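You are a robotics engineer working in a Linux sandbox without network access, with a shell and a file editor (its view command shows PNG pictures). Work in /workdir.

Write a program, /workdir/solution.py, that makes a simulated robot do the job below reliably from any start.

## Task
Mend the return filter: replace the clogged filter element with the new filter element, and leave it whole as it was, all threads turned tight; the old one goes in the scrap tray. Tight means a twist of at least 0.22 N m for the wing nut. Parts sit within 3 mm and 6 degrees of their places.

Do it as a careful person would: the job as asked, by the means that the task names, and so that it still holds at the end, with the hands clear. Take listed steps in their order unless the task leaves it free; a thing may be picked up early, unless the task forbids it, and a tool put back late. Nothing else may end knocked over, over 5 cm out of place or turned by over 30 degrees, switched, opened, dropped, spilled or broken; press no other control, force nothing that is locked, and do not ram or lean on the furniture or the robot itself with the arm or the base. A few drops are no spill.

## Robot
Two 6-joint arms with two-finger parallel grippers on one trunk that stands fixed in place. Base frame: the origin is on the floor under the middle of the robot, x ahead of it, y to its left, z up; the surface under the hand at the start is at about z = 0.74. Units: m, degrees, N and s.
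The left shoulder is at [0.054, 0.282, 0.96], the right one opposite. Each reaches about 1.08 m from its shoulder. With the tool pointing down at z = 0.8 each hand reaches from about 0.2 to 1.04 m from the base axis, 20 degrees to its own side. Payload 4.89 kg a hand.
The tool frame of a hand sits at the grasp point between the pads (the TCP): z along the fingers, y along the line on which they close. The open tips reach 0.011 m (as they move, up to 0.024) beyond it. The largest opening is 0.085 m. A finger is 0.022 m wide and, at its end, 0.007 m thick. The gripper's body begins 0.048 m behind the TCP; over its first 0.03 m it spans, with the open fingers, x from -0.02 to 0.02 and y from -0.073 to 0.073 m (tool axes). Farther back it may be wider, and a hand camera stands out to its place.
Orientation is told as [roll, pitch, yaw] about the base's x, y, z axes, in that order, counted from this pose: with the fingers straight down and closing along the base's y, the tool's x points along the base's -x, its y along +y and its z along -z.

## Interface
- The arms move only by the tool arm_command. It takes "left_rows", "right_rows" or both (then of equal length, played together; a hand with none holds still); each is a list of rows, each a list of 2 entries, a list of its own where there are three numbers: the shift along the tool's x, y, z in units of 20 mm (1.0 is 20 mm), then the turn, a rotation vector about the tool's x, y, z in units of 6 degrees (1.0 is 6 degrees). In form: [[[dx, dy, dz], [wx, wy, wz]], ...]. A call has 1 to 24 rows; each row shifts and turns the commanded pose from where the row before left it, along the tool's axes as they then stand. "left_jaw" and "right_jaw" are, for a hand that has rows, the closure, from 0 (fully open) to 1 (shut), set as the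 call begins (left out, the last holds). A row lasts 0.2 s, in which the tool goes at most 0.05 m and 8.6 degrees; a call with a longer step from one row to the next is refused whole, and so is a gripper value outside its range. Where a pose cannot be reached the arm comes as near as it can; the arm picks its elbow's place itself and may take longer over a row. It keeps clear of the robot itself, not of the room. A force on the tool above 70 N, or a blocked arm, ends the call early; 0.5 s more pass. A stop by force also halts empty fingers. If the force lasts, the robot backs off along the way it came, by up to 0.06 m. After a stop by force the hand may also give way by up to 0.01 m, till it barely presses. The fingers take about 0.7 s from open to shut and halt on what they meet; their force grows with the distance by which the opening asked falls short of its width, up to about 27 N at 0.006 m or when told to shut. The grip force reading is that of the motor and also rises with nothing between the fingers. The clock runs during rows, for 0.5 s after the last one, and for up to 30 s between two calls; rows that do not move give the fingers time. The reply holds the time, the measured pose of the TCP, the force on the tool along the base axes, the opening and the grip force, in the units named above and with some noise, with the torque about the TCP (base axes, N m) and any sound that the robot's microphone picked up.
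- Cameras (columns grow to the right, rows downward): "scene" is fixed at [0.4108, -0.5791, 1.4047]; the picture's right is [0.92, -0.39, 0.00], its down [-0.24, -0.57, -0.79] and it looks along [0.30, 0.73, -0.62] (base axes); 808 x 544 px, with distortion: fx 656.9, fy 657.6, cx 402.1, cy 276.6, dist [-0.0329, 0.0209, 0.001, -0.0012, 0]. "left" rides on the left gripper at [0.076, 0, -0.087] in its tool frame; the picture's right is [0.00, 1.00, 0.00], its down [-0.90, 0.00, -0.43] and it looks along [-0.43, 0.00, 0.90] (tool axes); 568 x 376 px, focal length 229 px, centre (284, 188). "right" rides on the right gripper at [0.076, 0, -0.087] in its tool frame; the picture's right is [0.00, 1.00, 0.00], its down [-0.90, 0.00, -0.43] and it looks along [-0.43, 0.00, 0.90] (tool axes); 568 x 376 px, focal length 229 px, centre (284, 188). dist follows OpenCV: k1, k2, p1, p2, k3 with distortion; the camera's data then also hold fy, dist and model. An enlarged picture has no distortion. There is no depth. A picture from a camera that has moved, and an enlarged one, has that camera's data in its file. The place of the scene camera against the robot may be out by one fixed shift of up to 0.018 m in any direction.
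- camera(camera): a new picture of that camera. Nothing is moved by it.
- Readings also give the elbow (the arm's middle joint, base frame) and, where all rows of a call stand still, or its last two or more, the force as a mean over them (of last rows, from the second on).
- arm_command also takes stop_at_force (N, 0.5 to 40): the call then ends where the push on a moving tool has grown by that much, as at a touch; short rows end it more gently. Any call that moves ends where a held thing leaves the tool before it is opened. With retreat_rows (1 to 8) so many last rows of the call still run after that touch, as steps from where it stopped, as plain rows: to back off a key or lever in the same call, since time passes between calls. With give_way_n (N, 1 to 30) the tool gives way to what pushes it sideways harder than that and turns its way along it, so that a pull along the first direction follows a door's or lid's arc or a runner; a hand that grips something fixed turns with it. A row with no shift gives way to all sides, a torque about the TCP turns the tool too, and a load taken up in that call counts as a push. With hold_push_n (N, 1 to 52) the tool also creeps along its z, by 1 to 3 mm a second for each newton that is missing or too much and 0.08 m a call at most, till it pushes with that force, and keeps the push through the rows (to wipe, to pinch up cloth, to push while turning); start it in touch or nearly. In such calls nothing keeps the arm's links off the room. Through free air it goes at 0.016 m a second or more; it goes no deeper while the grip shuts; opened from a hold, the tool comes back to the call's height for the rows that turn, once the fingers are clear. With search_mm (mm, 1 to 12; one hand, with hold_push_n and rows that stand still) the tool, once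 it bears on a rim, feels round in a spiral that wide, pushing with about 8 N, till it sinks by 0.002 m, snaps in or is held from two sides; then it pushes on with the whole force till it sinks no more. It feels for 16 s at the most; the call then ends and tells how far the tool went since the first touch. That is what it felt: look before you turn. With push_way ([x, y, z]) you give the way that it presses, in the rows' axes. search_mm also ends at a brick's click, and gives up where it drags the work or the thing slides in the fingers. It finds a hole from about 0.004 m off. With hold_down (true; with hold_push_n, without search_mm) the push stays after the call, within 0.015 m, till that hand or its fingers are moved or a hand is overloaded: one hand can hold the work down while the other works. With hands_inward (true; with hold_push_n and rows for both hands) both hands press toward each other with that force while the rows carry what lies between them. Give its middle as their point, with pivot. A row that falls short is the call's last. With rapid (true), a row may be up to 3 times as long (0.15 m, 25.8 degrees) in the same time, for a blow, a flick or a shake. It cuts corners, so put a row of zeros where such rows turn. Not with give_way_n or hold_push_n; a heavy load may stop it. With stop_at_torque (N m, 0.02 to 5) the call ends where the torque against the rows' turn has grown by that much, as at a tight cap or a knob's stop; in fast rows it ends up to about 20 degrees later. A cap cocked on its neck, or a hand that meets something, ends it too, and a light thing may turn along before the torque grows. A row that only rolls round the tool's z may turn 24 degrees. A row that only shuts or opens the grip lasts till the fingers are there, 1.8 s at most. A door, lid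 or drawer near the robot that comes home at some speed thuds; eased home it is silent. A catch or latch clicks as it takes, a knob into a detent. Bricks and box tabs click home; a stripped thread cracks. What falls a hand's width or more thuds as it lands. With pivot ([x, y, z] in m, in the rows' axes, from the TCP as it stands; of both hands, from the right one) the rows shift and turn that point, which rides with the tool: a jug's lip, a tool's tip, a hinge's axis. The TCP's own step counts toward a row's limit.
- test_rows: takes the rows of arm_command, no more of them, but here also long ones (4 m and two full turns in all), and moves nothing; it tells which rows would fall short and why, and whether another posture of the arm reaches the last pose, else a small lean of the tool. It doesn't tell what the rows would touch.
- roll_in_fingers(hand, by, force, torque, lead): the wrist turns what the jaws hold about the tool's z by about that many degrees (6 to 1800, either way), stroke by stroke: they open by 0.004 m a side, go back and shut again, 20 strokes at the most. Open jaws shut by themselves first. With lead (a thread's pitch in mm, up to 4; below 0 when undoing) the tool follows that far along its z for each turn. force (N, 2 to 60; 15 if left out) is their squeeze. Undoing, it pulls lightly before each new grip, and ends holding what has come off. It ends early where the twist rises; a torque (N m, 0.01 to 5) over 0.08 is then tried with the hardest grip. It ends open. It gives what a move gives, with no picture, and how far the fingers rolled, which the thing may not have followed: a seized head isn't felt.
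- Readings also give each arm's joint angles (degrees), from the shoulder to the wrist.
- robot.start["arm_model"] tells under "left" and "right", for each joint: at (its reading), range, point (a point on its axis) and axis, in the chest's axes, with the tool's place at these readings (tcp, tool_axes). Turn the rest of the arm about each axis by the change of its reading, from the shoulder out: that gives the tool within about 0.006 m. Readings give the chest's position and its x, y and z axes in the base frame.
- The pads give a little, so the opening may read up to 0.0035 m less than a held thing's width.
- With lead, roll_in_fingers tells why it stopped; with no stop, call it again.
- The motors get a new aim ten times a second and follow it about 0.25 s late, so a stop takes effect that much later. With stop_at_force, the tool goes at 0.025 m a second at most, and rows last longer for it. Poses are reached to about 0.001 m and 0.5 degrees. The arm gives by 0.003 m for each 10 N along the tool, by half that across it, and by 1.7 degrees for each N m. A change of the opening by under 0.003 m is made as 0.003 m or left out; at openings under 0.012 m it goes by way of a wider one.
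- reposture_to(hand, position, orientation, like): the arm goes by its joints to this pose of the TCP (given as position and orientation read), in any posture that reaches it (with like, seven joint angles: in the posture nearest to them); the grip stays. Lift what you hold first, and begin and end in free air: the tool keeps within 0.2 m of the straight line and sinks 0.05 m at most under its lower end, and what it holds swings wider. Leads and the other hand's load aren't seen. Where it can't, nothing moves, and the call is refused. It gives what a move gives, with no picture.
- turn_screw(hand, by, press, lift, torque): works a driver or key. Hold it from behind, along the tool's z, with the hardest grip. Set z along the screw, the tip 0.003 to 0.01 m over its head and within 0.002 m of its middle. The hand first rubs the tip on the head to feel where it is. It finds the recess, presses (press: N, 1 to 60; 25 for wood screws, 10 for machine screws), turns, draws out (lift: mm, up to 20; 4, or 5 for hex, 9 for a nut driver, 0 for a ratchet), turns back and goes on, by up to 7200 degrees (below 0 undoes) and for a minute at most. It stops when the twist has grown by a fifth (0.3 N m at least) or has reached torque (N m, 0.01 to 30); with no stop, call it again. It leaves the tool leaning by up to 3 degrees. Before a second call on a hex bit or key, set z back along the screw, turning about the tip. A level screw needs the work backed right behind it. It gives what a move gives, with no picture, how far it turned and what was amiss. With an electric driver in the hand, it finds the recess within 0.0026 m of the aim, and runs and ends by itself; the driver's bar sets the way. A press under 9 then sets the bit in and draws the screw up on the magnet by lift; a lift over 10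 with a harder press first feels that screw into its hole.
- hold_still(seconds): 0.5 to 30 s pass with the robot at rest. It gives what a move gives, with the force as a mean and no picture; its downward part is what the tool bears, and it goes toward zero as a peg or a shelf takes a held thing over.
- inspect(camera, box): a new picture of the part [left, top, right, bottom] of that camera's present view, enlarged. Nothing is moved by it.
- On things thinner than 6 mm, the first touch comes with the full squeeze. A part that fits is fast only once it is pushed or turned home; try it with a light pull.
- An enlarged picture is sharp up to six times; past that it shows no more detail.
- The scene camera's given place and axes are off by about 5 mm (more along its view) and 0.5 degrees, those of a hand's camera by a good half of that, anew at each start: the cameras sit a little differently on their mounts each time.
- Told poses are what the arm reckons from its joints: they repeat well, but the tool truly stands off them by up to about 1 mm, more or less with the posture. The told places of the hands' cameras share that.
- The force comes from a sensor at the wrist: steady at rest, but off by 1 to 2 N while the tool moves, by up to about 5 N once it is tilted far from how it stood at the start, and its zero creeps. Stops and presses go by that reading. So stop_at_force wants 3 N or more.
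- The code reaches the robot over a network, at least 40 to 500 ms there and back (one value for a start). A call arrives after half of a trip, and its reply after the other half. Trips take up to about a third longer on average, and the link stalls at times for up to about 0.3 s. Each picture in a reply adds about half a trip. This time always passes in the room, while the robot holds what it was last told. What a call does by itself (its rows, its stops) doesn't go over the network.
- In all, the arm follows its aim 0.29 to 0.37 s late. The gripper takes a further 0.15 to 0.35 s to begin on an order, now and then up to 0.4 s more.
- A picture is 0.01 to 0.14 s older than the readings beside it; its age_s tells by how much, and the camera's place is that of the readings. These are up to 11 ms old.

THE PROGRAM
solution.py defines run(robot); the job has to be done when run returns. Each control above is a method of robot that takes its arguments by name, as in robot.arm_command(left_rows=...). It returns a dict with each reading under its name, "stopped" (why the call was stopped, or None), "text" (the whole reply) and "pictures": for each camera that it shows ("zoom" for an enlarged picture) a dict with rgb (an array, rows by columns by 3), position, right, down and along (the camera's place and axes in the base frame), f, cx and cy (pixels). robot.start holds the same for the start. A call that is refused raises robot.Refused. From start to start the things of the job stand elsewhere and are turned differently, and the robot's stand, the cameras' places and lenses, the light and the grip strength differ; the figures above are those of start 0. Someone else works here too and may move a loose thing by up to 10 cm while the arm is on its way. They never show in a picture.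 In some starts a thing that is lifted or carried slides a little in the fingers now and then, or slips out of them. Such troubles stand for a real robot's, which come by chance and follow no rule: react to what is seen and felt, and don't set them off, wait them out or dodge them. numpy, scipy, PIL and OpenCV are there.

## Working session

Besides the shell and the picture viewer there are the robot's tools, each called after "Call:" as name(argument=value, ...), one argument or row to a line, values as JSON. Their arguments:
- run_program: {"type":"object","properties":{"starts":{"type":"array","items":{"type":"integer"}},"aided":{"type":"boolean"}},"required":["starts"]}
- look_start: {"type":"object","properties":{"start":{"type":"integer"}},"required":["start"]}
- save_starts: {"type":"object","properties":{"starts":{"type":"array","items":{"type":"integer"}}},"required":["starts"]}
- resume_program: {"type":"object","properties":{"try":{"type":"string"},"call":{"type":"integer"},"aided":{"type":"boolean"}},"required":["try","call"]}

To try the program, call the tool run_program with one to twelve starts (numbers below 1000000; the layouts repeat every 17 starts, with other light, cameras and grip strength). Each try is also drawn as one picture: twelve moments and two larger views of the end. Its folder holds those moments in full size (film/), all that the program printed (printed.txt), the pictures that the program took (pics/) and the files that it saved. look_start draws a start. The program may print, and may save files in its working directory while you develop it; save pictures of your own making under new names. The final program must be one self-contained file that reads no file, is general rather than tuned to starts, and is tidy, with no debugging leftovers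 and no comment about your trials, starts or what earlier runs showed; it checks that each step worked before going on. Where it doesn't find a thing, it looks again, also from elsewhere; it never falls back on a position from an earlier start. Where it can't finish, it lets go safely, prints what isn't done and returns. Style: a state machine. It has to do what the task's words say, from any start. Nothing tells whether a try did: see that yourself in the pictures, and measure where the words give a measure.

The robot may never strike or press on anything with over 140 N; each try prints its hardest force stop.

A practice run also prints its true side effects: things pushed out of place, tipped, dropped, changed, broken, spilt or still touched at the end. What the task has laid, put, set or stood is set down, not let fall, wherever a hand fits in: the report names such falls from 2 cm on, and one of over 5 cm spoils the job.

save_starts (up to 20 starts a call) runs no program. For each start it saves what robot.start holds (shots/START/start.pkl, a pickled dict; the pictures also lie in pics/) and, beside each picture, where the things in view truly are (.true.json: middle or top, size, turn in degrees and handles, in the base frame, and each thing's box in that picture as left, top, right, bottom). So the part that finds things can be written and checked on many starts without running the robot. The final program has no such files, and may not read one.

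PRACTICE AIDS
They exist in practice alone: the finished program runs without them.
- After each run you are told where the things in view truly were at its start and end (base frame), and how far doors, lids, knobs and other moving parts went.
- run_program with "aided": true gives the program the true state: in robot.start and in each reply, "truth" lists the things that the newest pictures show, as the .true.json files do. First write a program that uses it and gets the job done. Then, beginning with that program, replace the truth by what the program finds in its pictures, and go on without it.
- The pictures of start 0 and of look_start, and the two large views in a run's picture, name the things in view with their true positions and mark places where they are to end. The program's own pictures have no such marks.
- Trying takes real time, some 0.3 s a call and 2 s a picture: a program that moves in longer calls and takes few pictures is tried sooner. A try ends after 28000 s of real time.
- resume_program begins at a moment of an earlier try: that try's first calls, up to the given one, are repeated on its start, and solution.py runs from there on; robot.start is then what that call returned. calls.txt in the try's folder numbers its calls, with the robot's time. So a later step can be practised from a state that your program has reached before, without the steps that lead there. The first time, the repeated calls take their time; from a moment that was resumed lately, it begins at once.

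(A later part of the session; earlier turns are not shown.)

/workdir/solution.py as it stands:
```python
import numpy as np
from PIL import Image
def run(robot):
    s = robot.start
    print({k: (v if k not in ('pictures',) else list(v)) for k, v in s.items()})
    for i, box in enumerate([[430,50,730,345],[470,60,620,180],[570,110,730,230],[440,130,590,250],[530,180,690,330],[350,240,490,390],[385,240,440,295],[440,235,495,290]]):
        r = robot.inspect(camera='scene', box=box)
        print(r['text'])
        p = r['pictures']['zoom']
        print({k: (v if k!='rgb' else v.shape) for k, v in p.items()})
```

View /tmp/m0.png

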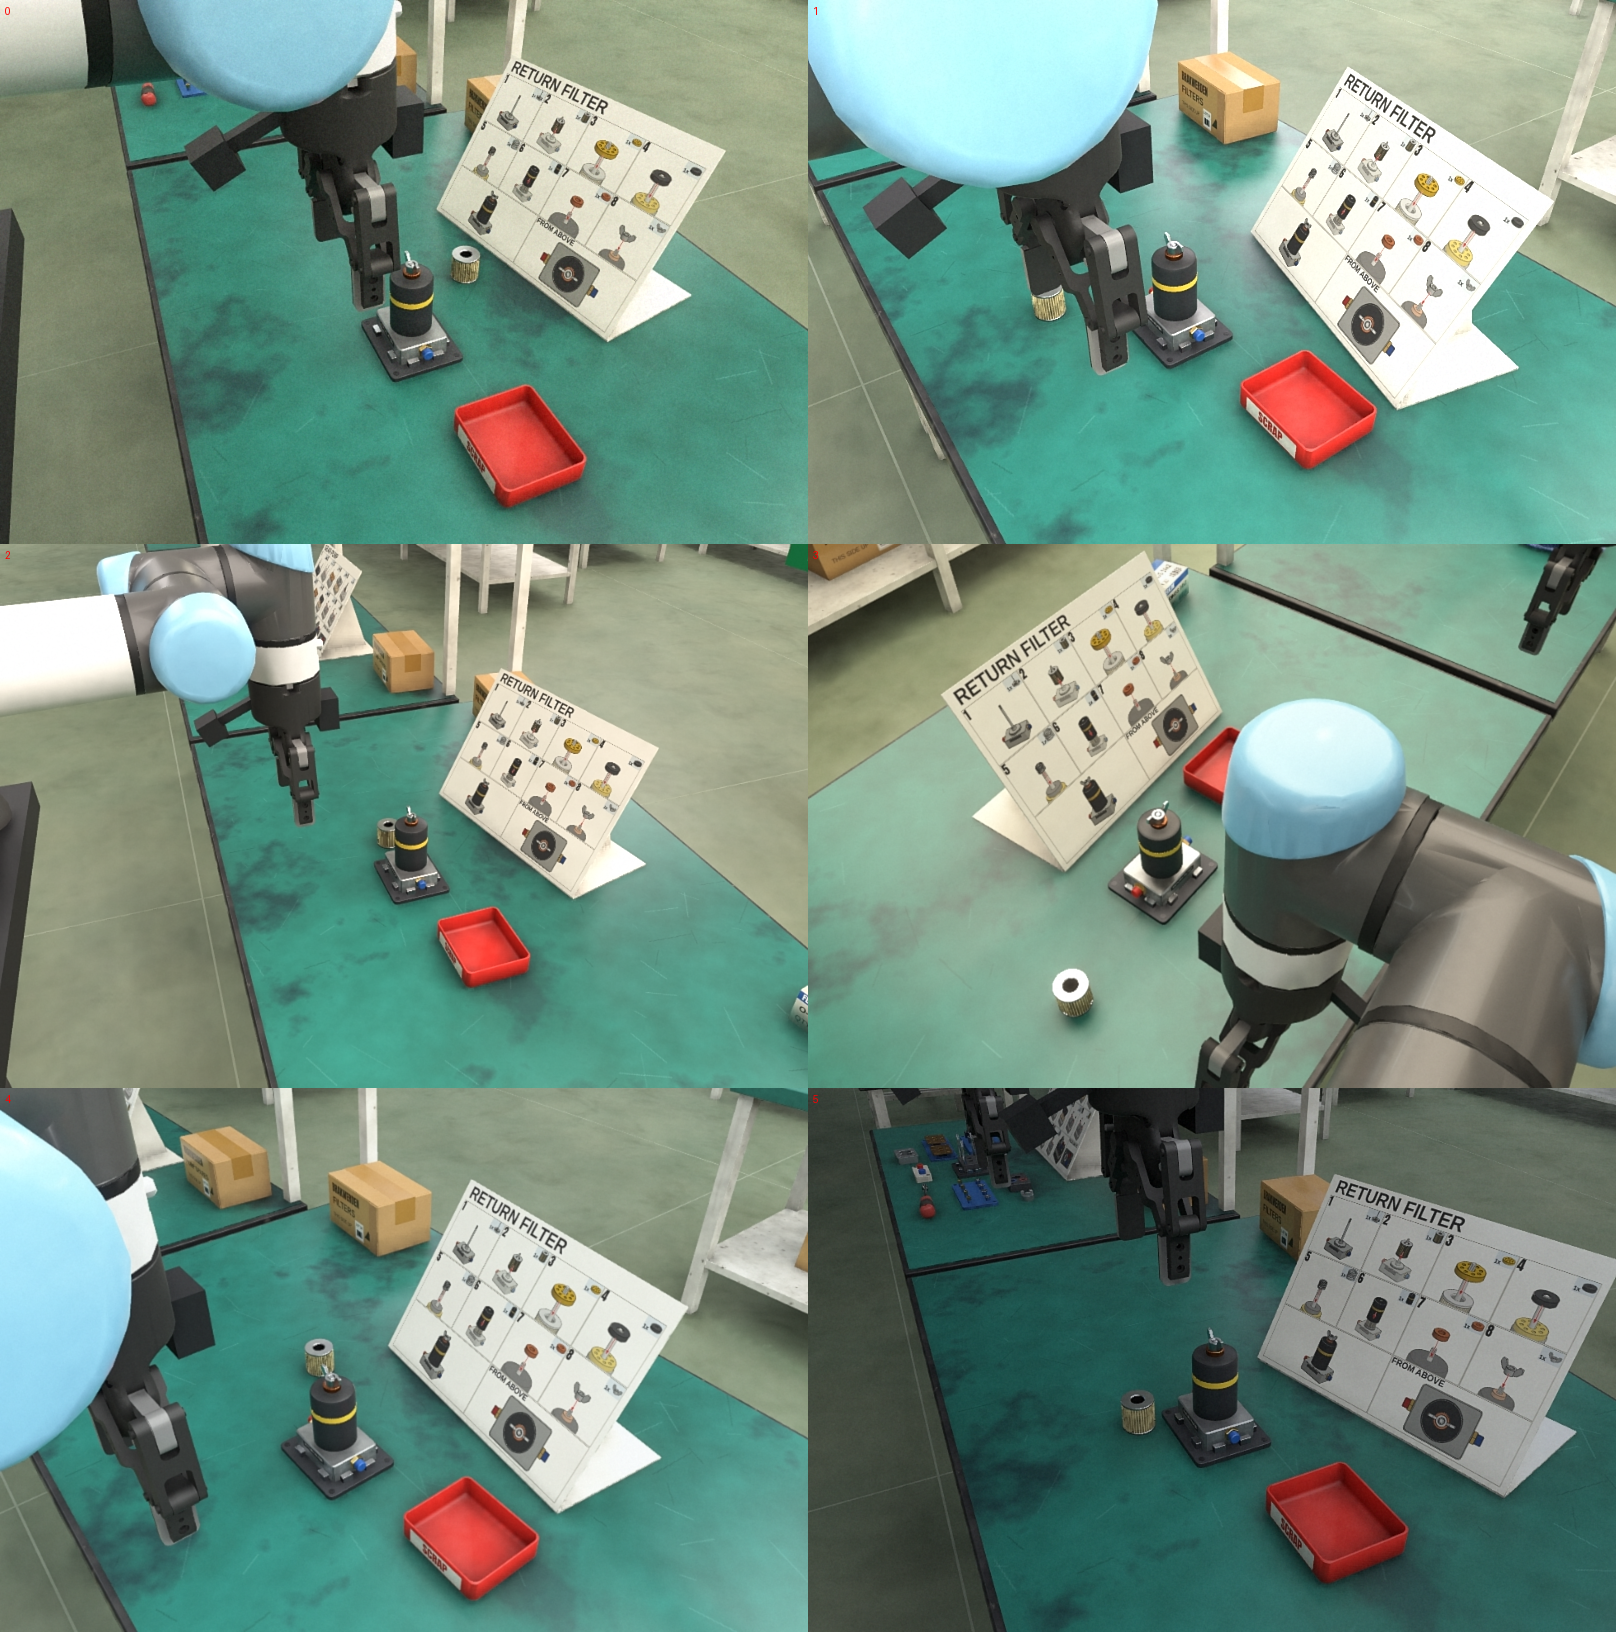

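View /tmp/m1.png

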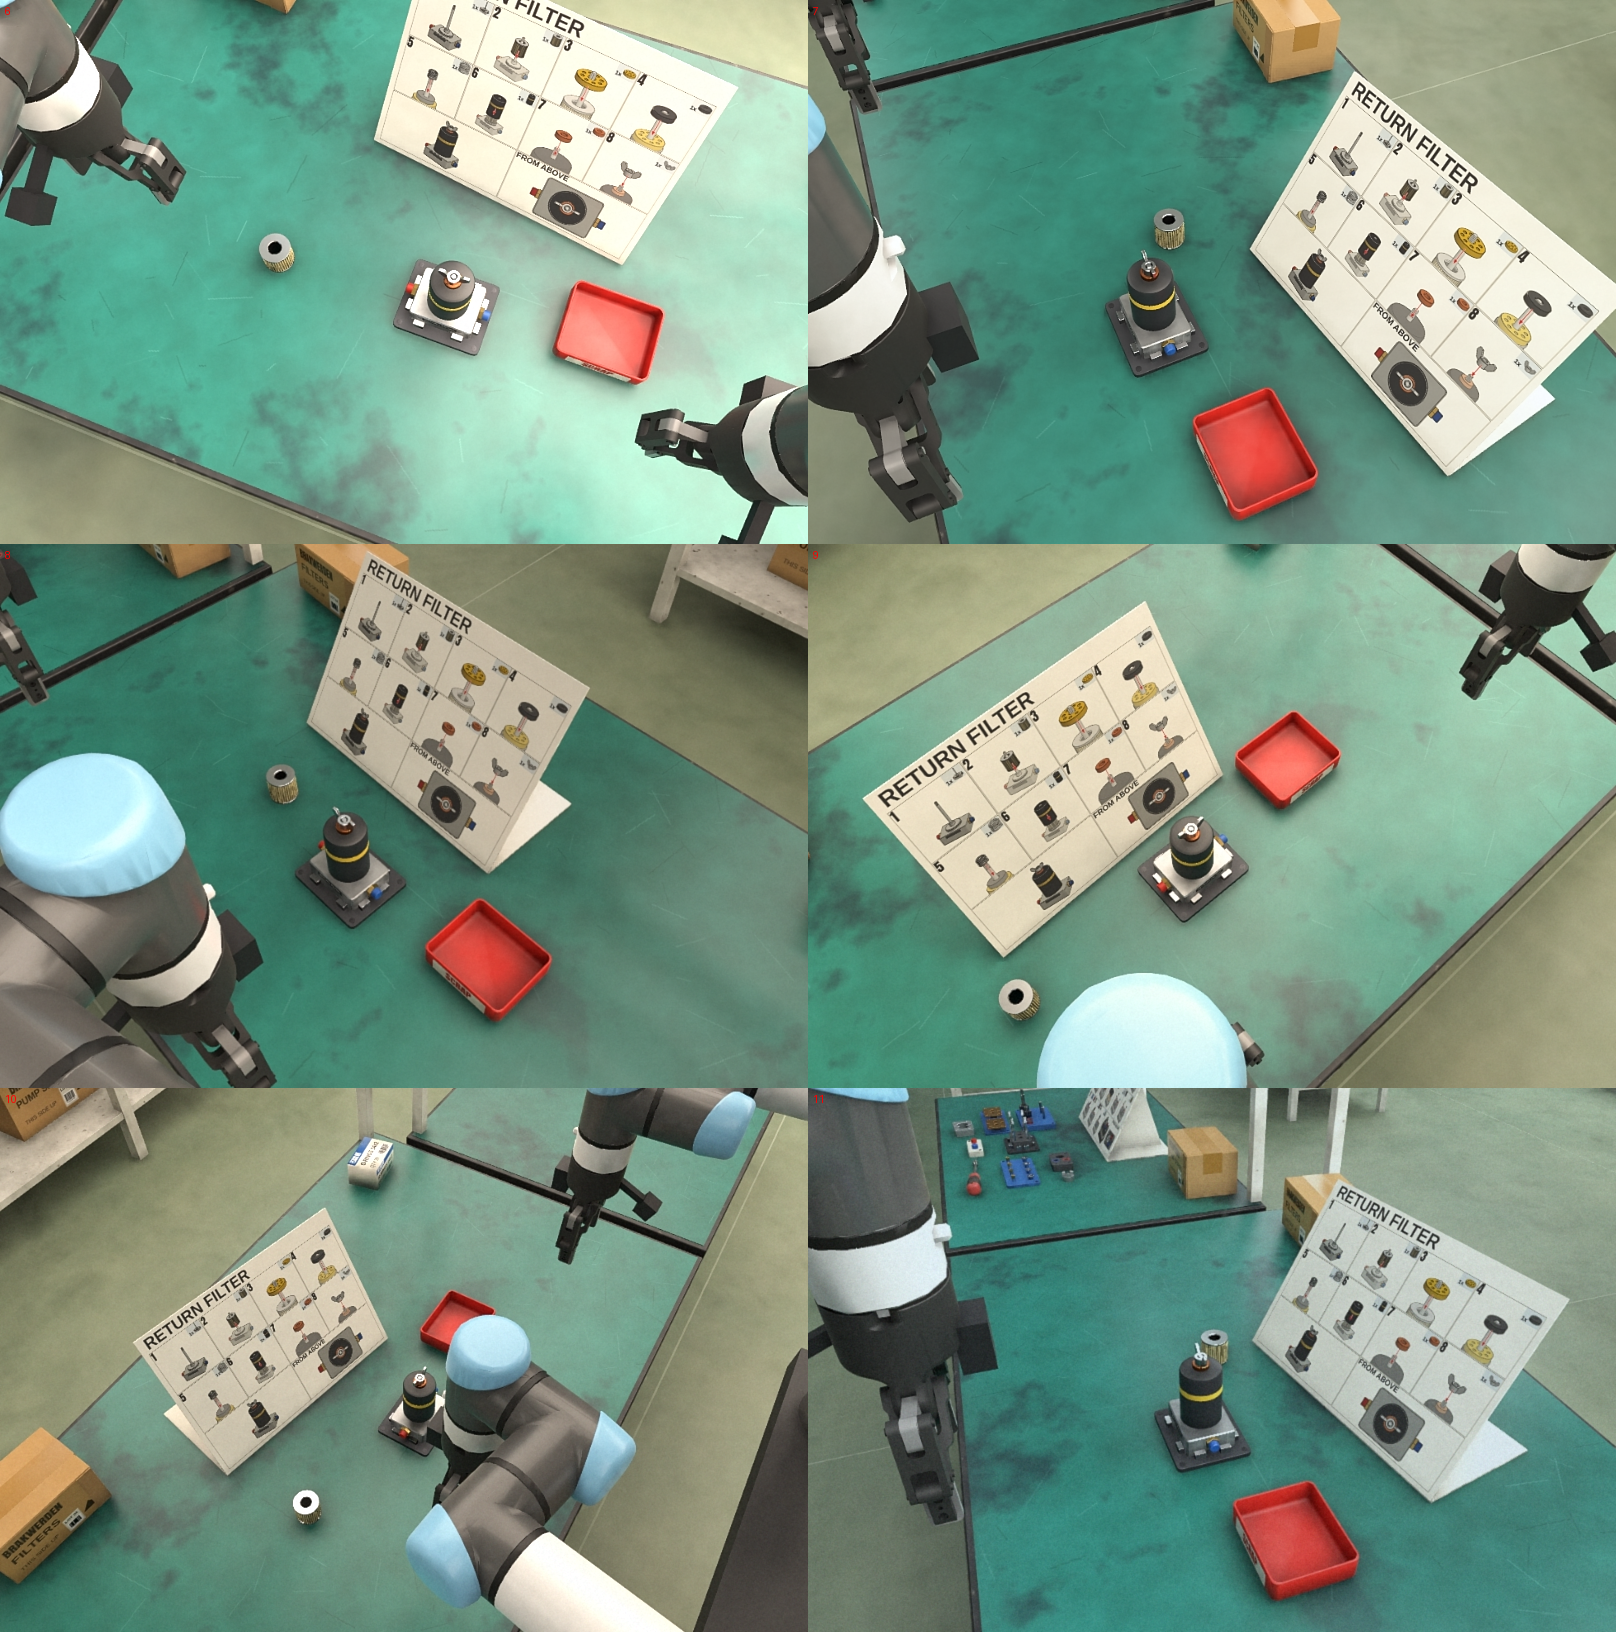

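View /tmp/m2.png

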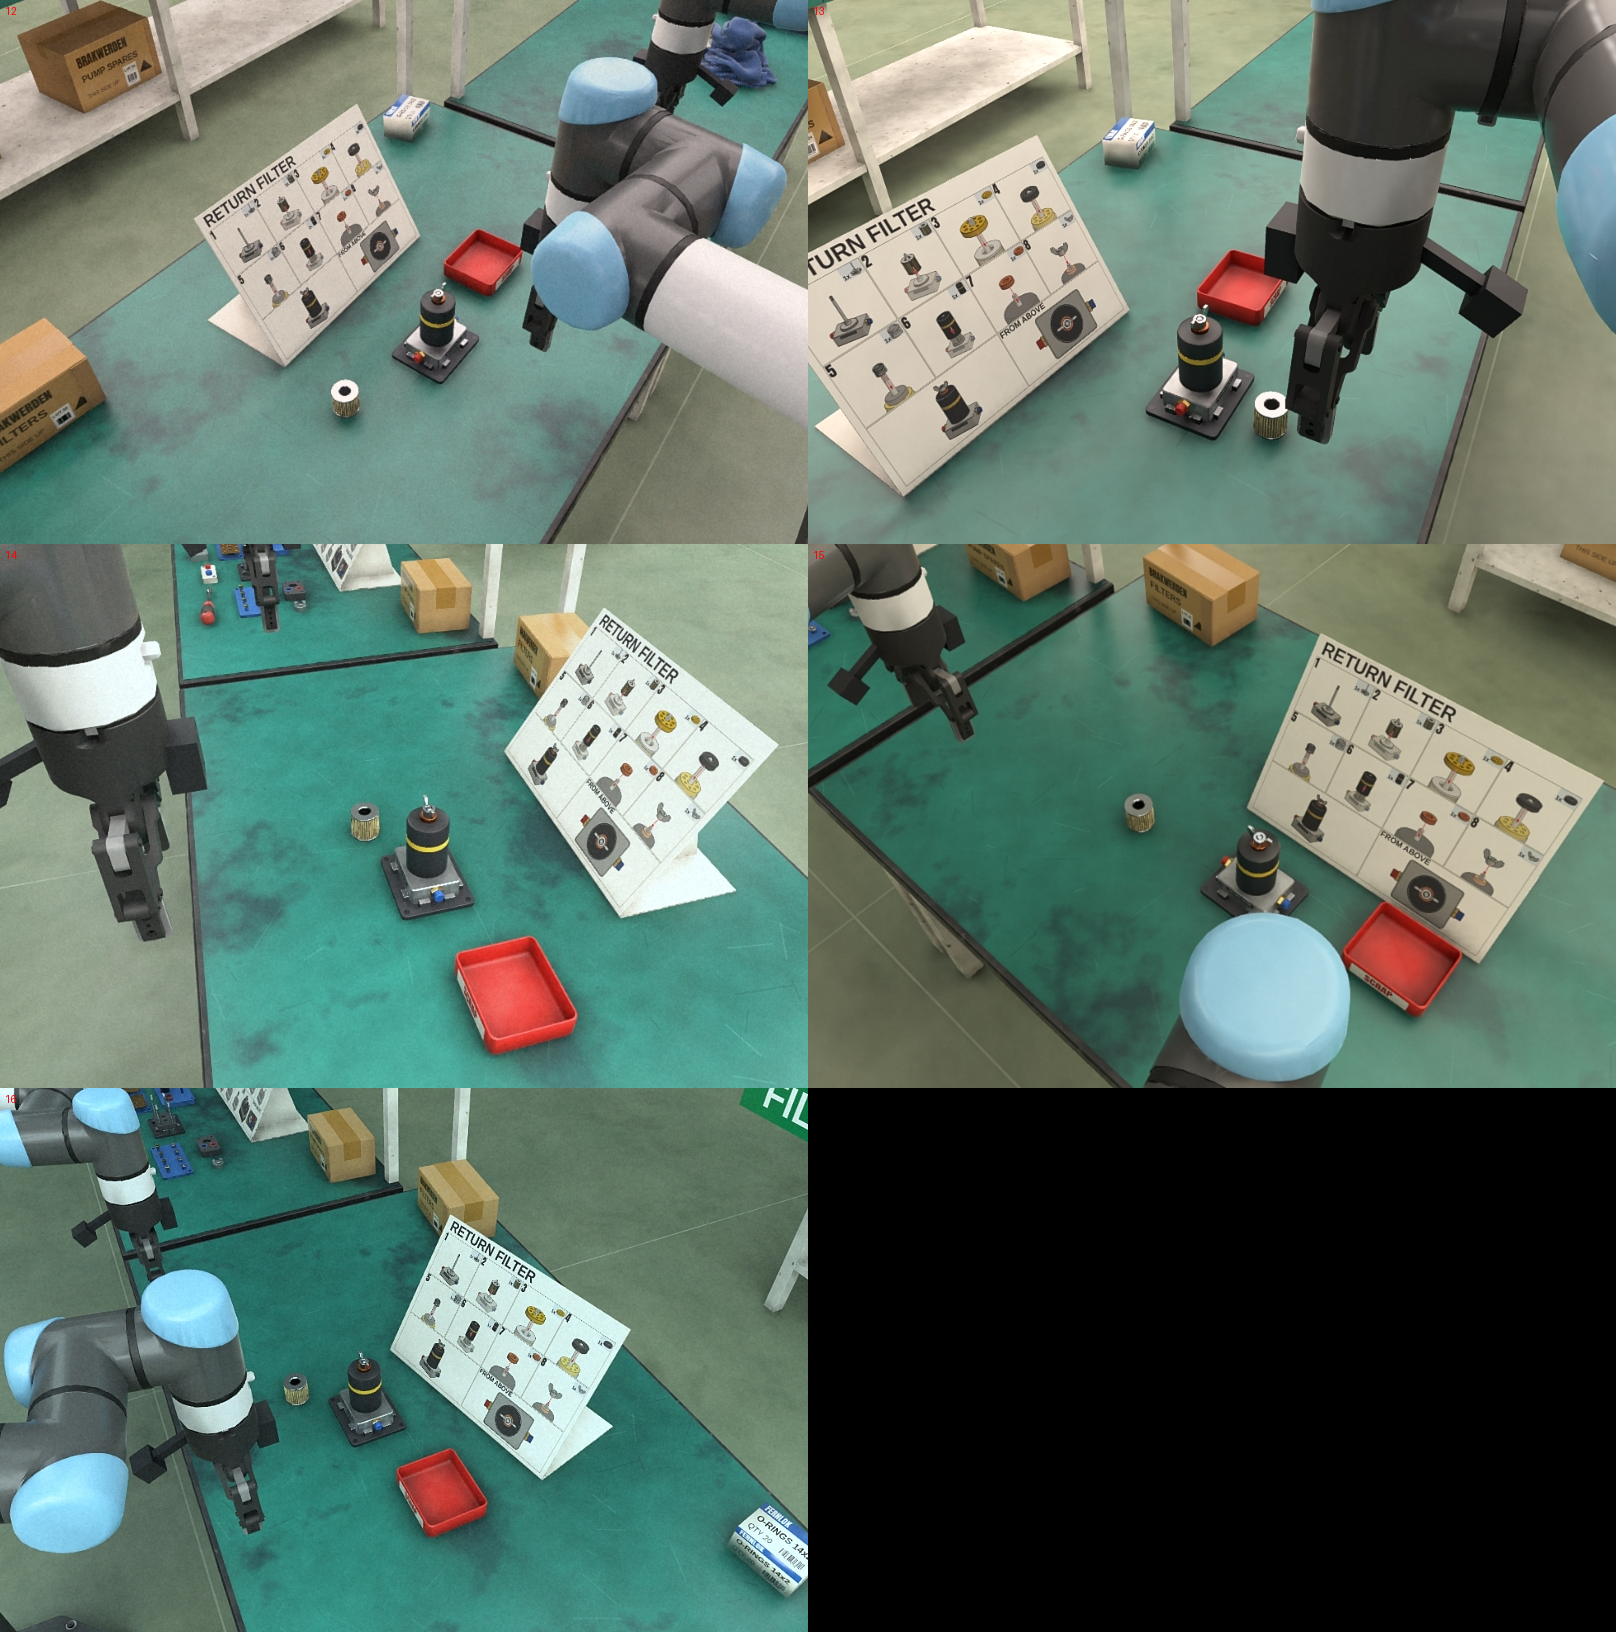

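```bash
mkdir -p /workdir/dev && cd /workdir/dev && cat > lib0.py <<'EOF'
import numpy as np, math, pickle
from scipy.spatial.transform import Rotation as Rot
np.set_printoptions(precision=4, suppress=True, linewidth=200)
R0 = np.diag([-1., 1., -1.])
def Rrpy(o): return Rot.from_euler('xyz', o, degrees=True).as_matrix() @ R0
class Arm:
    def __init__(s, robot, side):
        s.robot, s.side = robot, side
        s.r = robot.start
    @property
    def p(s): return np.array(s.r[s.side+'_position'])
    @property
    def o(s): return np.array(s.r[s.side+'_orientation'])
    @property
    def R(s): return Rrpy(s.o)
    def log(s, tag=''):
        r = s.r; h = s.side
        print(f"{tag} t={r['clock']:.1f} p={r[h+'_position']} o={r[h+'_orientation']} F={r[h+'_ft_force']} T={r[h+'_ft_torque']} op={r[h+'_opening']} g={r[h+'_grasp_force']} j6={r[h+'_joint angles'][-1]} stop={r['stopped']}")
        extra = [l for l in r['text'].split('\n') if not l.startswith(('left_','right_','clock','chest'))]
        if extra: print('    ', extra)
    def cmd(s, rows, jaw=None, tag='', **k):
        a = {s.side+'_rows': [[list(map(float,x[0])), list(map(float,x[1]))] for x in rows]}
        if jaw is not None: a[s.side+'_jaw'] = float(jaw)
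        s.r = s.robot.arm_command(**a, **k)
        s.log(tag)
        return s.r
    def rows_to(s, p, rpy, step=0.03, turn=8.0):
        p0, Ra = s.p, s.R
        Rb = Rrpy(rpy)
        rv = Rot.from_matrix(Ra.T @ Rb).as_rotvec()
        d = np.array(p) - p0
        n = max(1, math.ceil(np.linalg.norm(d)/step), math.ceil(np.degrees(np.linalg.norm(rv))/turn))
        rows = []
        for i in range(n):
            Ri = Ra @ Rot.from_rotvec(rv*i/n).as_matrix()
            rows.append([Ri.T @ d / n / 0.02, np.degrees(rv)/n/6])
        return rows
    def go(s, p, yaw=0, step=0.03, jaw=None, tag='go', rpy=None, **k):
        rows = s.rows_to(p, rpy if rpy is not None else [0,0,yaw], step)
        while rows:
            s.cmd(rows[:24], jaw, tag, **k); rows = rows[24:]
        return s.r
    def jaw(s, width, n=1):
        return s.cmd([[[0,0,0],[0,0,0]]]*n, jaw=min(1,max(0,1-width/0.085)), tag=f'jaw {width}')
    def still(s, t=0.5):
        s.r = s.robot.hold_still(seconds=t); s.log('still'); return s.r
    def pic(s, cam=None):
        r = s.robot.camera(camera=cam or s.side); truth(r); return r
    def zoom(s, box, cam=None):
        r = s.robot.inspect(camera=cam or s.side, box=box); return r
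def truth(r):
    for t in r.get('truth', []):
        if t['name'] not in ('filter scrap',):
            print('      T', t['name'], t.get('centre'), t['size'], 'yaw', t['yaw'], 'tilt', t.get('tilt'), t.get('foot_top_z'))
EOF
cat > e1.py <<'EOF'
def run(robot):
    L = Arm(robot, 'left')
    c = np.array([0.685, 0.04])
    L.go([*c, 0.95]); print(L.r.keys(), list(L.r['pictures']))
    L.go([*c, 0.95])
    L.pic()
    L.zoom([214,140,354,240])
    L.go([*c, 0.92], 90)
    L.go([*c, 0.92], 90)
    L.pic()
    L.zoom([224,170,344,260])
    L.go([*c, 0.92], 0)
    L.go([*c, 0.92], 0)
    L.zoom([224,170,344,260])
    L.jaw(0.055)
    L.zoom([184,170,384,310])
    L.jaw(0.0)
    L.zoom([234,200,334,290])
    L.jaw(0.055)
    L.go([*c, 0.896], 0, step=0.01)
    L.zoom([184,170,384,310])
EOF
cat lib0.py e1.py > ../solution.py
```

```text
(no output)
```

Call:
run_program(
  starts=[0],
  aided=true,
)

```text
start 0: the program ran to its end; ended at 20 s after 18 calls; force stops 0; side effects: none; picture: runs/003_start0/film.png
truly, at the start (base frame, m): new filter element middle [0.828, 0.149, 0.762], turned 99.0 degrees; filter housing middle [0.685, 0.04, 0.82], turned -90.0 degrees; sealing collar middle [0.685, 0.04, 0.866], turned -90.0 degrees; wing nut middle [0.685, 0.04, 0.879], turned -90.0 degrees; filter scrap top [0.725, -0.185, 0.744], turned -90.0 degrees; scrap tray middle [0.725, -0.185, 0.757], turned -90.0 degrees; filter head middle [0.685, 0.04, 0.814], turned -90.0 degrees
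truly, at the end (base frame, m): new filter element middle [0.828, 0.149, 0.762], turned 99.0 degrees; filter housing middle [0.685, 0.04, 0.82], turned -90.0 degrees; sealing collar middle [0.685, 0.04, 0.866], turned -90.0 degrees; wing nut middle [0.685, 0.04, 0.879], turned -90.0 degrees; filter scrap top [0.725, -0.185, 0.744], turned -90.0 degrees; filter head middle [0.685, 0.04, 0.814], turned -90.0 degrees; scrap tray middle [0.725, -0.185, 0.757], turned -90.0 degrees; leaflet middle [1.002, 0.153, 0.873], turned -80.0 degrees
ilt 0 [0.748, 0.881]
      T scrap tray [0.725, -0.185, 0.757] [0.13, 0.11, 0.035] yaw -90.0 tilt 0 [0.74, 0.775]
      T leaflet [1.002, 0.153, 0.873] [0.42, 0.193, 0.265] yaw -80.0 tilt 0 [0.74, 1.005]
go t=7.5 p=[0.6851, 0.0394, 0.92] o=[-0.1, 0.1, 90.1] F=[-0.4, 0.1, 0.7] T=[-0.02, -0.04, 0.02] op=0.0853 g=0.0 j6=110.9 stop=None
     ["left joints allow a turn about the tool's z of: [280.0, -60.0]"]
go t=8.5 p=[0.6845, 0.0408, 0.9199] o=[-0.1, 0.1, 90.1] F=[0.3, -0.1, 0.3] T=[0.01, 0.04, 0.01] op=0.0853 g=0.1 j6=110.8 stop=None
     ["left joints allow a turn about the tool's z of: [280.0, -60.0]"]
      T new filter element [0.828, 0.149, 0.762] [0.045, 0.045, 0.044] yaw 99.0 tilt 0 [0.74, 0.784]
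      T filter housing [0.685, 0.04, 0.82] [0.059, 0.059, 0.085] yaw -90.0 tilt 0 [0.778, 0.863]
      T sealing collar [0.685, 0.04, 0.866] [0.023, 0.023, 0.007] yaw -90.0 tilt 0 [0.863, 0.87]
      T wing nut [0.685, 0.04, 0.879] [0.042, 0.017, 0.019] yaw -90.0 tilt 0 [0.87, 0.889]
      T filter head [0.685, 0.04, 0.814] [0.122, 0.072, 0.133] yaw -90.0 tilt 0 [0.748, 0.881]
      T scrap tray [0.725, -0.185, 0.757] [0.13, 0.11, 0.035] yaw -90.0 tilt 0 [0.74, 0.775]
      T leaflet [1.002, 0.153, 0.873] [0.42, 0.193, 0.265] yaw -80.0 tilt 0 [0.74, 1.005]
go t=12.1 p=[0.6857, 0.0397, 0.9194] o=[0.1, 0.1, -0.3] F=[-0.1, -0.6, -0.1] T=[0.09, -0.01, 0.0] op=0.0853 g=0.0 j6=20.4 stop=None
     ["left joints allow a turn about the tool's z of: [190.0, -150.0]"]
go t=13.1 p=[0.6842, 0.04, 0.9198] o=[0.1, 0.0, -0.2] F=[0.5, -0.7, 0.0] T=[0.09, 0.07, -0.01] op=0.0853 g=0.0 j6=20.6 stop=None
     ["left joints allow a turn about the tool's z of: [190.0, -150.0]"]
jaw 0.055 t=14.9 p=[0.6842, 0.04, 0.9199] o=[0.1, 0.0, 0.3] F=[0.5, -0.9, -0.2] T=[0.13, 0.08, 0.0] op=0.0551 g=0.0 j6=21.1 stop=None
     ["left joints allow a turn about the tool's z of: [190.0, -150.0]"]
jaw 0.0 t=16.9 p=[0.6842, 0.04, 0.9199] o=[0.1, 0.0, 0.3] F=[0.7, -1.0, 0.0] T=[0.13, 0.11, 0.0] op=0.0 g=19.6 j6=21.1 stop=None
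     ["left joints allow a turn about the tool's z of: [190.0, -150.0]"]
jaw 0.055 t=18.7 p=[0.6842, 0.04, 0.9199] o=[0.1, 0.0, 0.3] F=[0.7, -1.3, -0.3] T=[0.18, 0.11, 0.0] op=0.0547 g=0.0 j6=21.1 stop=None
     ["left joints allow a turn about the tool's z of: [190.0, -150.0]"]
go t=20.1 p=[0.6852, 0.0397, 0.8965] o=[0.1, 0.1, -0.2] F=[0.4, -0.3, 0.6] T=[0.04, 0.06, 0.01] op=0.0547 g=0.0 j6=20.6 stop=None
     ["left joints allow a turn about the tool's z of: [190.0, -150.0]"]
```

```bash
cd /workdir; head -12 runs/003_start0/printed.txt; ls runs/003_start0/pics; cat runs/003_start0/calls.txt | cut -c1-200; cat > dev/mont.py <<'EOF'
import sys
from PIL import Image, ImageDraw
def mont(files, out, cols=2, w=None):
    ims = [Image.open(f).convert('RGB') for f in files]
    if w: ims = [im.resize((w, int(im.height*w/im.width)), Image.LANCZOS) for im in ims]
    W = max(i.width for i in ims); H = max(i.height for i in ims)
    M = Image.new('RGB', (W*cols, H*((len(ims)+cols-1)//cols)))
    for k,(im,f) in enumerate(zip(ims,files)):
        ImageDraw.Draw(im).text((3,3), '/'.join(f.split('/')[-3::2]), fill=(255,0,255))
        M.paste(im, ((k%cols)*W, (k//cols)*H))
    M.save(out)
if __name__ == '__main__':
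    mont(sys.argv[3:], '/tmp/m.png', int(sys.argv[1]), int(sys.argv[2]) or None)
EOF
python3 dev/mont.py 2 0 $(ls runs/003_start0/pics/*.png | grep -v 000_)
```

```text
go t=2.9 p=[0.6848, 0.0402, 0.9502] o=[0.1, 0.0, 0.0] F=[0.3, -0.2, 0.1] T=[0.02, 0.05, 0.0] op=0.0853 g=0.0 j6=20.8 stop=None
     ["left joints allow a turn about the tool's z of: [190.0, -150.0]"]
dict_keys(['stopped', 'text', 'clock', 'left_position', 'left_orientation', 'left_ft_force', 'left_ft_torque', 'left_opening', 'left_grasp_force', 'left_joint angles', 'left_elbow', 'right_position', 'right_orientation', 'right_ft_force', 'right_ft_torque', 'right_opening', 'right_grasp_force', 'right_joint angles', 'right_elbow', "left joints allow a turn about the tool's z of", 'chest position', 'chest axes', 'truth', 'pictures']) []
go t=3.9 p=[0.6846, 0.0399, 0.95] o=[0.0, 0.0, 0.0] F=[0.6, -0.4, 0.6] T=[0.06, 0.11, -0.01] op=0.0853 g=0.1 j6=20.8 stop=None
     ["left joints allow a turn about the tool's z of: [190.0, -150.0]"]
      T new filter element [0.828, 0.149, 0.762] [0.045, 0.045, 0.044] yaw 99.0 tilt 0 [0.74, 0.784]
      T filter housing [0.685, 0.04, 0.82] [0.059, 0.059, 0.085] yaw -90.0 tilt 0 [0.778, 0.863]
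      T sealing collar [0.685, 0.04, 0.866] [0.023, 0.023, 0.007] yaw -90.0 tilt 0 [0.863, 0.87]
      T wing nut [0.685, 0.04, 0.879] [0.042, 0.017, 0.019] yaw -90.0 tilt 0 [0.87, 0.889]
      T filter head [0.685, 0.04, 0.814] [0.122, 0.072, 0.133] yaw -90.0 tilt 0 [0.748, 0.881]
      T scrap tray [0.725, -0.185, 0.757] [0.13, 0.11, 0.035] yaw -90.0 tilt 0 [0.74, 0.775]
      T leaflet [1.002, 0.153, 0.873] [0.42, 0.193, 0.265] yaw -80.0 tilt 0 [0.74, 1.005]
000_left.json
000_left.png
000_right.json
000_right.png
000_scene.json
000_scene.png
003_left.json
003_left.png
004_zoom.json
004_zoom.png
008_left.json
008_left.png
009_zoom.json
009_zoom.png
013_zoom.json
013_zoom.png
015_zoom.json
015_zoom.png
017_zoom.json
017_zoom.png
021_zoom.json
021_zoom.png
1 2.9 s arm_command
2 3.9 s arm_command
3 4.1 s camera
4 4.3 s inspect
5 7.5 s arm_command
6 8.5 s arm_command
7 8.7 s camera
8 8.9 s inspect
9 12.1 s arm_command
10 13.1 s arm_command
11 13.3 s inspect
12 14.9 s arm_command
13 15.1 s inspect
14 16.9 s arm_command
15 17.1 s inspect
16 18.7 s arm_command
17 20.1 s arm_command
18 20.2 s inspect
```

View /tmp/m.png

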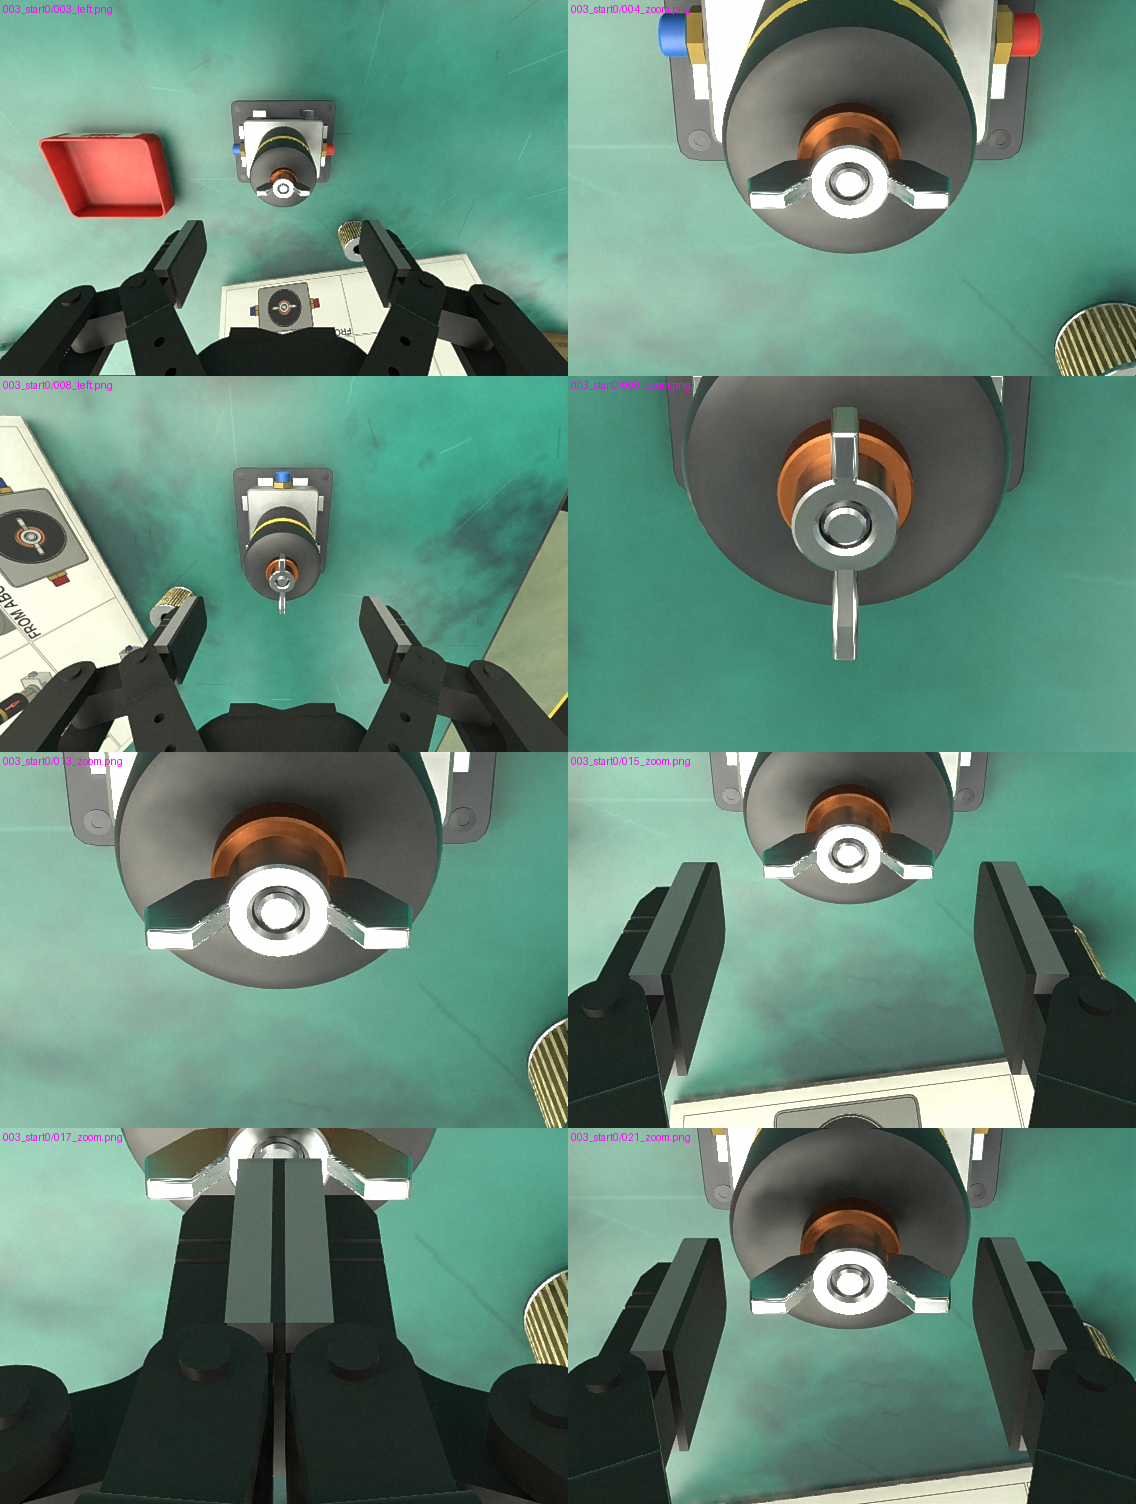

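```bash
cd /workdir/dev && sed -i "s/if not l.startswith(('left_','right_','clock','chest'))/if not l.startswith(('left_','right_','clock','chest','left joints','right joints'))/" lib0.py && cat > e2.py <<'EOF'
Z=[0,0,0]
def nut(r):
    for t in r.get('truth', []):
        if t['name'] in ('wing nut','filter housing','sealing collar','filter head'):
            print('      T', t['name'], t.get('centre'), 'yaw', t['yaw'], 'tilt', t.get('tilt'), t.get('foot_top_z'))
def run(robot):
    L = Arm(robot, 'left')
    c = np.array([0.685, 0.04])
    L.go([*c, 0.93], -90)
    L.still(1.0)
    for d in [(0.3,0,0)]*4+[(-0.3,0,0)]*4+[(0,0.3,0)]*4+[(0,-0.3,0)]*4+[(0,0,0.3)]*4+[(0,0,-0.3)]*4:
        L.cmd([[np.array(d)/20, Z]], tag=str(d))
    L.jaw(0.05)
    L.go([*c, 0.8965], -90, step=0.01)
    for k in range(24):
        L.jaw(0.0)
        try:
            r = L.cmd([[[0,0,-0.625/8/20],[0,0,-22.5/6]]]*8, tag=f'stroke {k}')
        except robot.Refused as e:
            print(e)
            r = L.cmd([[[0,0,-0.625/24/20],[0,0,-7.5/6]]]*24, tag=f'stroke {k}')
        r = L.cmd([[[0,0,-0.1],Z]]+[[Z,Z]]*2, tag='pull')
        r2 = L.robot.camera(camera='left'); nut(r2)
        if r['left_ft_force'][2] > -2 and k > 3:
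            break
        L.cmd([[[0,0,0.1],Z]], tag='unpull')
        L.jaw(0.055)
        L.cmd([[Z,[0,0,22.5/6]]]*8, tag='back')
    L.zoom([224,190,344,280])
EOF
cat lib0.py e2.py > ../solution.py
```

```text
(no output)
```

Call:
run_program(
  starts=[0],
  aided=true,
)

```text
start 0: the program ran to its end; ended at 168 s after 117 calls; force stops 0; side effects: filter nut is still touched; picture: runs/004_start0/film.png
truly, at the start (base frame, m): new filter element middle [0.828, 0.149, 0.762], turned 99.0 degrees; filter housing middle [0.685, 0.04, 0.82], turned -90.0 degrees; sealing collar middle [0.685, 0.04, 0.866], turned -90.0 degrees; wing nut middle [0.685, 0.04, 0.879], turned -90.0 degrees; filter scrap top [0.725, -0.185, 0.744], turned -90.0 degrees; scrap tray middle [0.725, -0.185, 0.757], turned -90.0 degrees; filter head middle [0.685, 0.04, 0.814], turned -90.0 degrees
truly, at the end (base frame, m): new filter element middle [0.828, 0.149, 0.762], turned 99.0 degrees; filter housing middle [0.685, 0.04, 0.82], turned -90.0 degrees; sealing collar middle [0.685, 0.04, 0.866], turned -90.0 degrees; wing nut middle [0.685, 0.039, 0.89], turned 89.0 degrees; filter scrap top [0.725, -0.185, 0.744], turned -90.0 degrees; filter head middle [0.685, 0.04, 0.814], turned -90.0 degrees; scrap tray middle [0.725, -0.185, 0.757], turned -90.0 degrees; leaflet middle [1.002, 0.153, 0.873], turned -80.0 degrees
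[0.778, 0.863]
      T sealing collar [0.685, 0.04, 0.866] yaw -90.0 tilt 0 [0.863, 0.87]
      T wing nut [0.685, 0.04, 0.886] yaw 89.0 tilt 0 [0.877, 0.896]
      T filter head [0.685, 0.04, 0.814] yaw -90.0 tilt 0 [0.748, 0.881]
unpull t=147.9 p=[0.6849, 0.04, 0.9052] o=[0.1, 0.1, 90.1] F=[-1.3, 0.1, 0.2] T=[0.08, -0.05, -0.01] op=0.0167 g=26.5 j6=110.8 stop=None
jaw 0.055 t=149.3 p=[0.6849, 0.04, 0.9052] o=[0.1, 0.1, 90.1] F=[-0.6, -0.4, 0.0] T=[0.06, -0.08, -0.01] op=0.0558 g=0.0 j6=110.8 stop=None
back t=151.6 p=[0.6848, 0.04, 0.9052] o=[-0.2, 0.0, -90.2] F=[-0.3, -0.2, -0.4] T=[0.03, -0.04, -0.01] op=0.0558 g=0.0 j6=-69.4 stop=None
jaw 0.0 t=153.2 p=[0.6849, 0.04, 0.9053] o=[-0.2, 0.0, -90.0] F=[0.3, -0.3, -0.4] T=[0.03, -0.02, -0.01] op=0.0167 g=26.7 j6=-69.3 stop=None
stroke 11 t=155.5 p=[0.6848, 0.0397, 0.9061] o=[0.1, 0.0, 90.0] F=[0.1, -0.3, 0.0] T=[-0.04, -0.05, -0.06] op=0.0167 g=26.9 j6=110.8 stop=None
pull t=156.9 p=[0.6847, 0.0397, 0.9061] o=[0.0, -0.1, 90.0] F=[-0.3, -0.4, -5.6] T=[0.01, -0.05, -0.01] op=0.0167 g=26.7 j6=110.8 stop=None
      T filter housing [0.685, 0.04, 0.821] yaw -90.0 tilt 0 [0.778, 0.863]
      T sealing collar [0.685, 0.04, 0.866] yaw -90.0 tilt 0 [0.863, 0.87]
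      T wing nut [0.685, 0.04, 0.887] yaw -92.0 tilt 0 [0.877, 0.896]
      T filter head [0.685, 0.04, 0.815] yaw -90.0 tilt 0 [0.748, 0.881]
unpull t=158.1 p=[0.6848, 0.0397, 0.9061] o=[0.1, -0.1, 90.0] F=[-1.2, 0.8, 0.2] T=[0.03, -0.03, -0.02] op=0.0167 g=26.7 j6=110.7 stop=None
jaw 0.055 t=159.8 p=[0.6848, 0.0397, 0.9061] o=[0.1, -0.1, 90.0] F=[-0.4, -0.1, -0.2] T=[0.0, -0.04, -0.03] op=0.0558 g=0.0 j6=110.7 stop=None
back t=162.2 p=[0.6847, 0.0397, 0.9062] o=[-0.1, 0.2, -90.2] F=[0.0, -0.7, -0.2] T=[0.09, 0.01, -0.01] op=0.0558 g=0.0 j6=-69.4 stop=None
jaw 0.0 t=163.9 p=[0.6848, 0.0397, 0.9062] o=[-0.1, 0.1, -90.2] F=[0.9, -0.4, 0.0] T=[0.03, -0.01, -0.01] op=0.0167 g=27.3 j6=-69.4 stop=None
stroke 12 t=166.3 p=[0.6848, 0.0396, 0.9069] o=[0.2, 0.1, 90.1] F=[-0.3, -0.7, -0.1] T=[0.11, -0.04, -0.01] op=0.0167 g=26.7 j6=110.8 stop=None
pull t=167.6 p=[0.6847, 0.0397, 0.9088] o=[0.2, 0.1, 90.0] F=[0.6, -0.6, -0.2] T=[0.07, 0.09, -0.01] op=0.0167 g=26.5 j6=110.8 stop=None
      T filter housing [0.685, 0.04, 0.82] yaw -90.0 tilt 0 [0.778, 0.863]
      T sealing collar [0.685, 0.04, 0.866] yaw -90.0 tilt 0 [0.863, 0.87]
      T wing nut [0.685, 0.039, 0.89] yaw 89.0 tilt 0 [0.88, 0.899]
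      T filter head [0.685, 0.04, 0.814] yaw -90.0 tilt 0 [0.748, 0.881]
```

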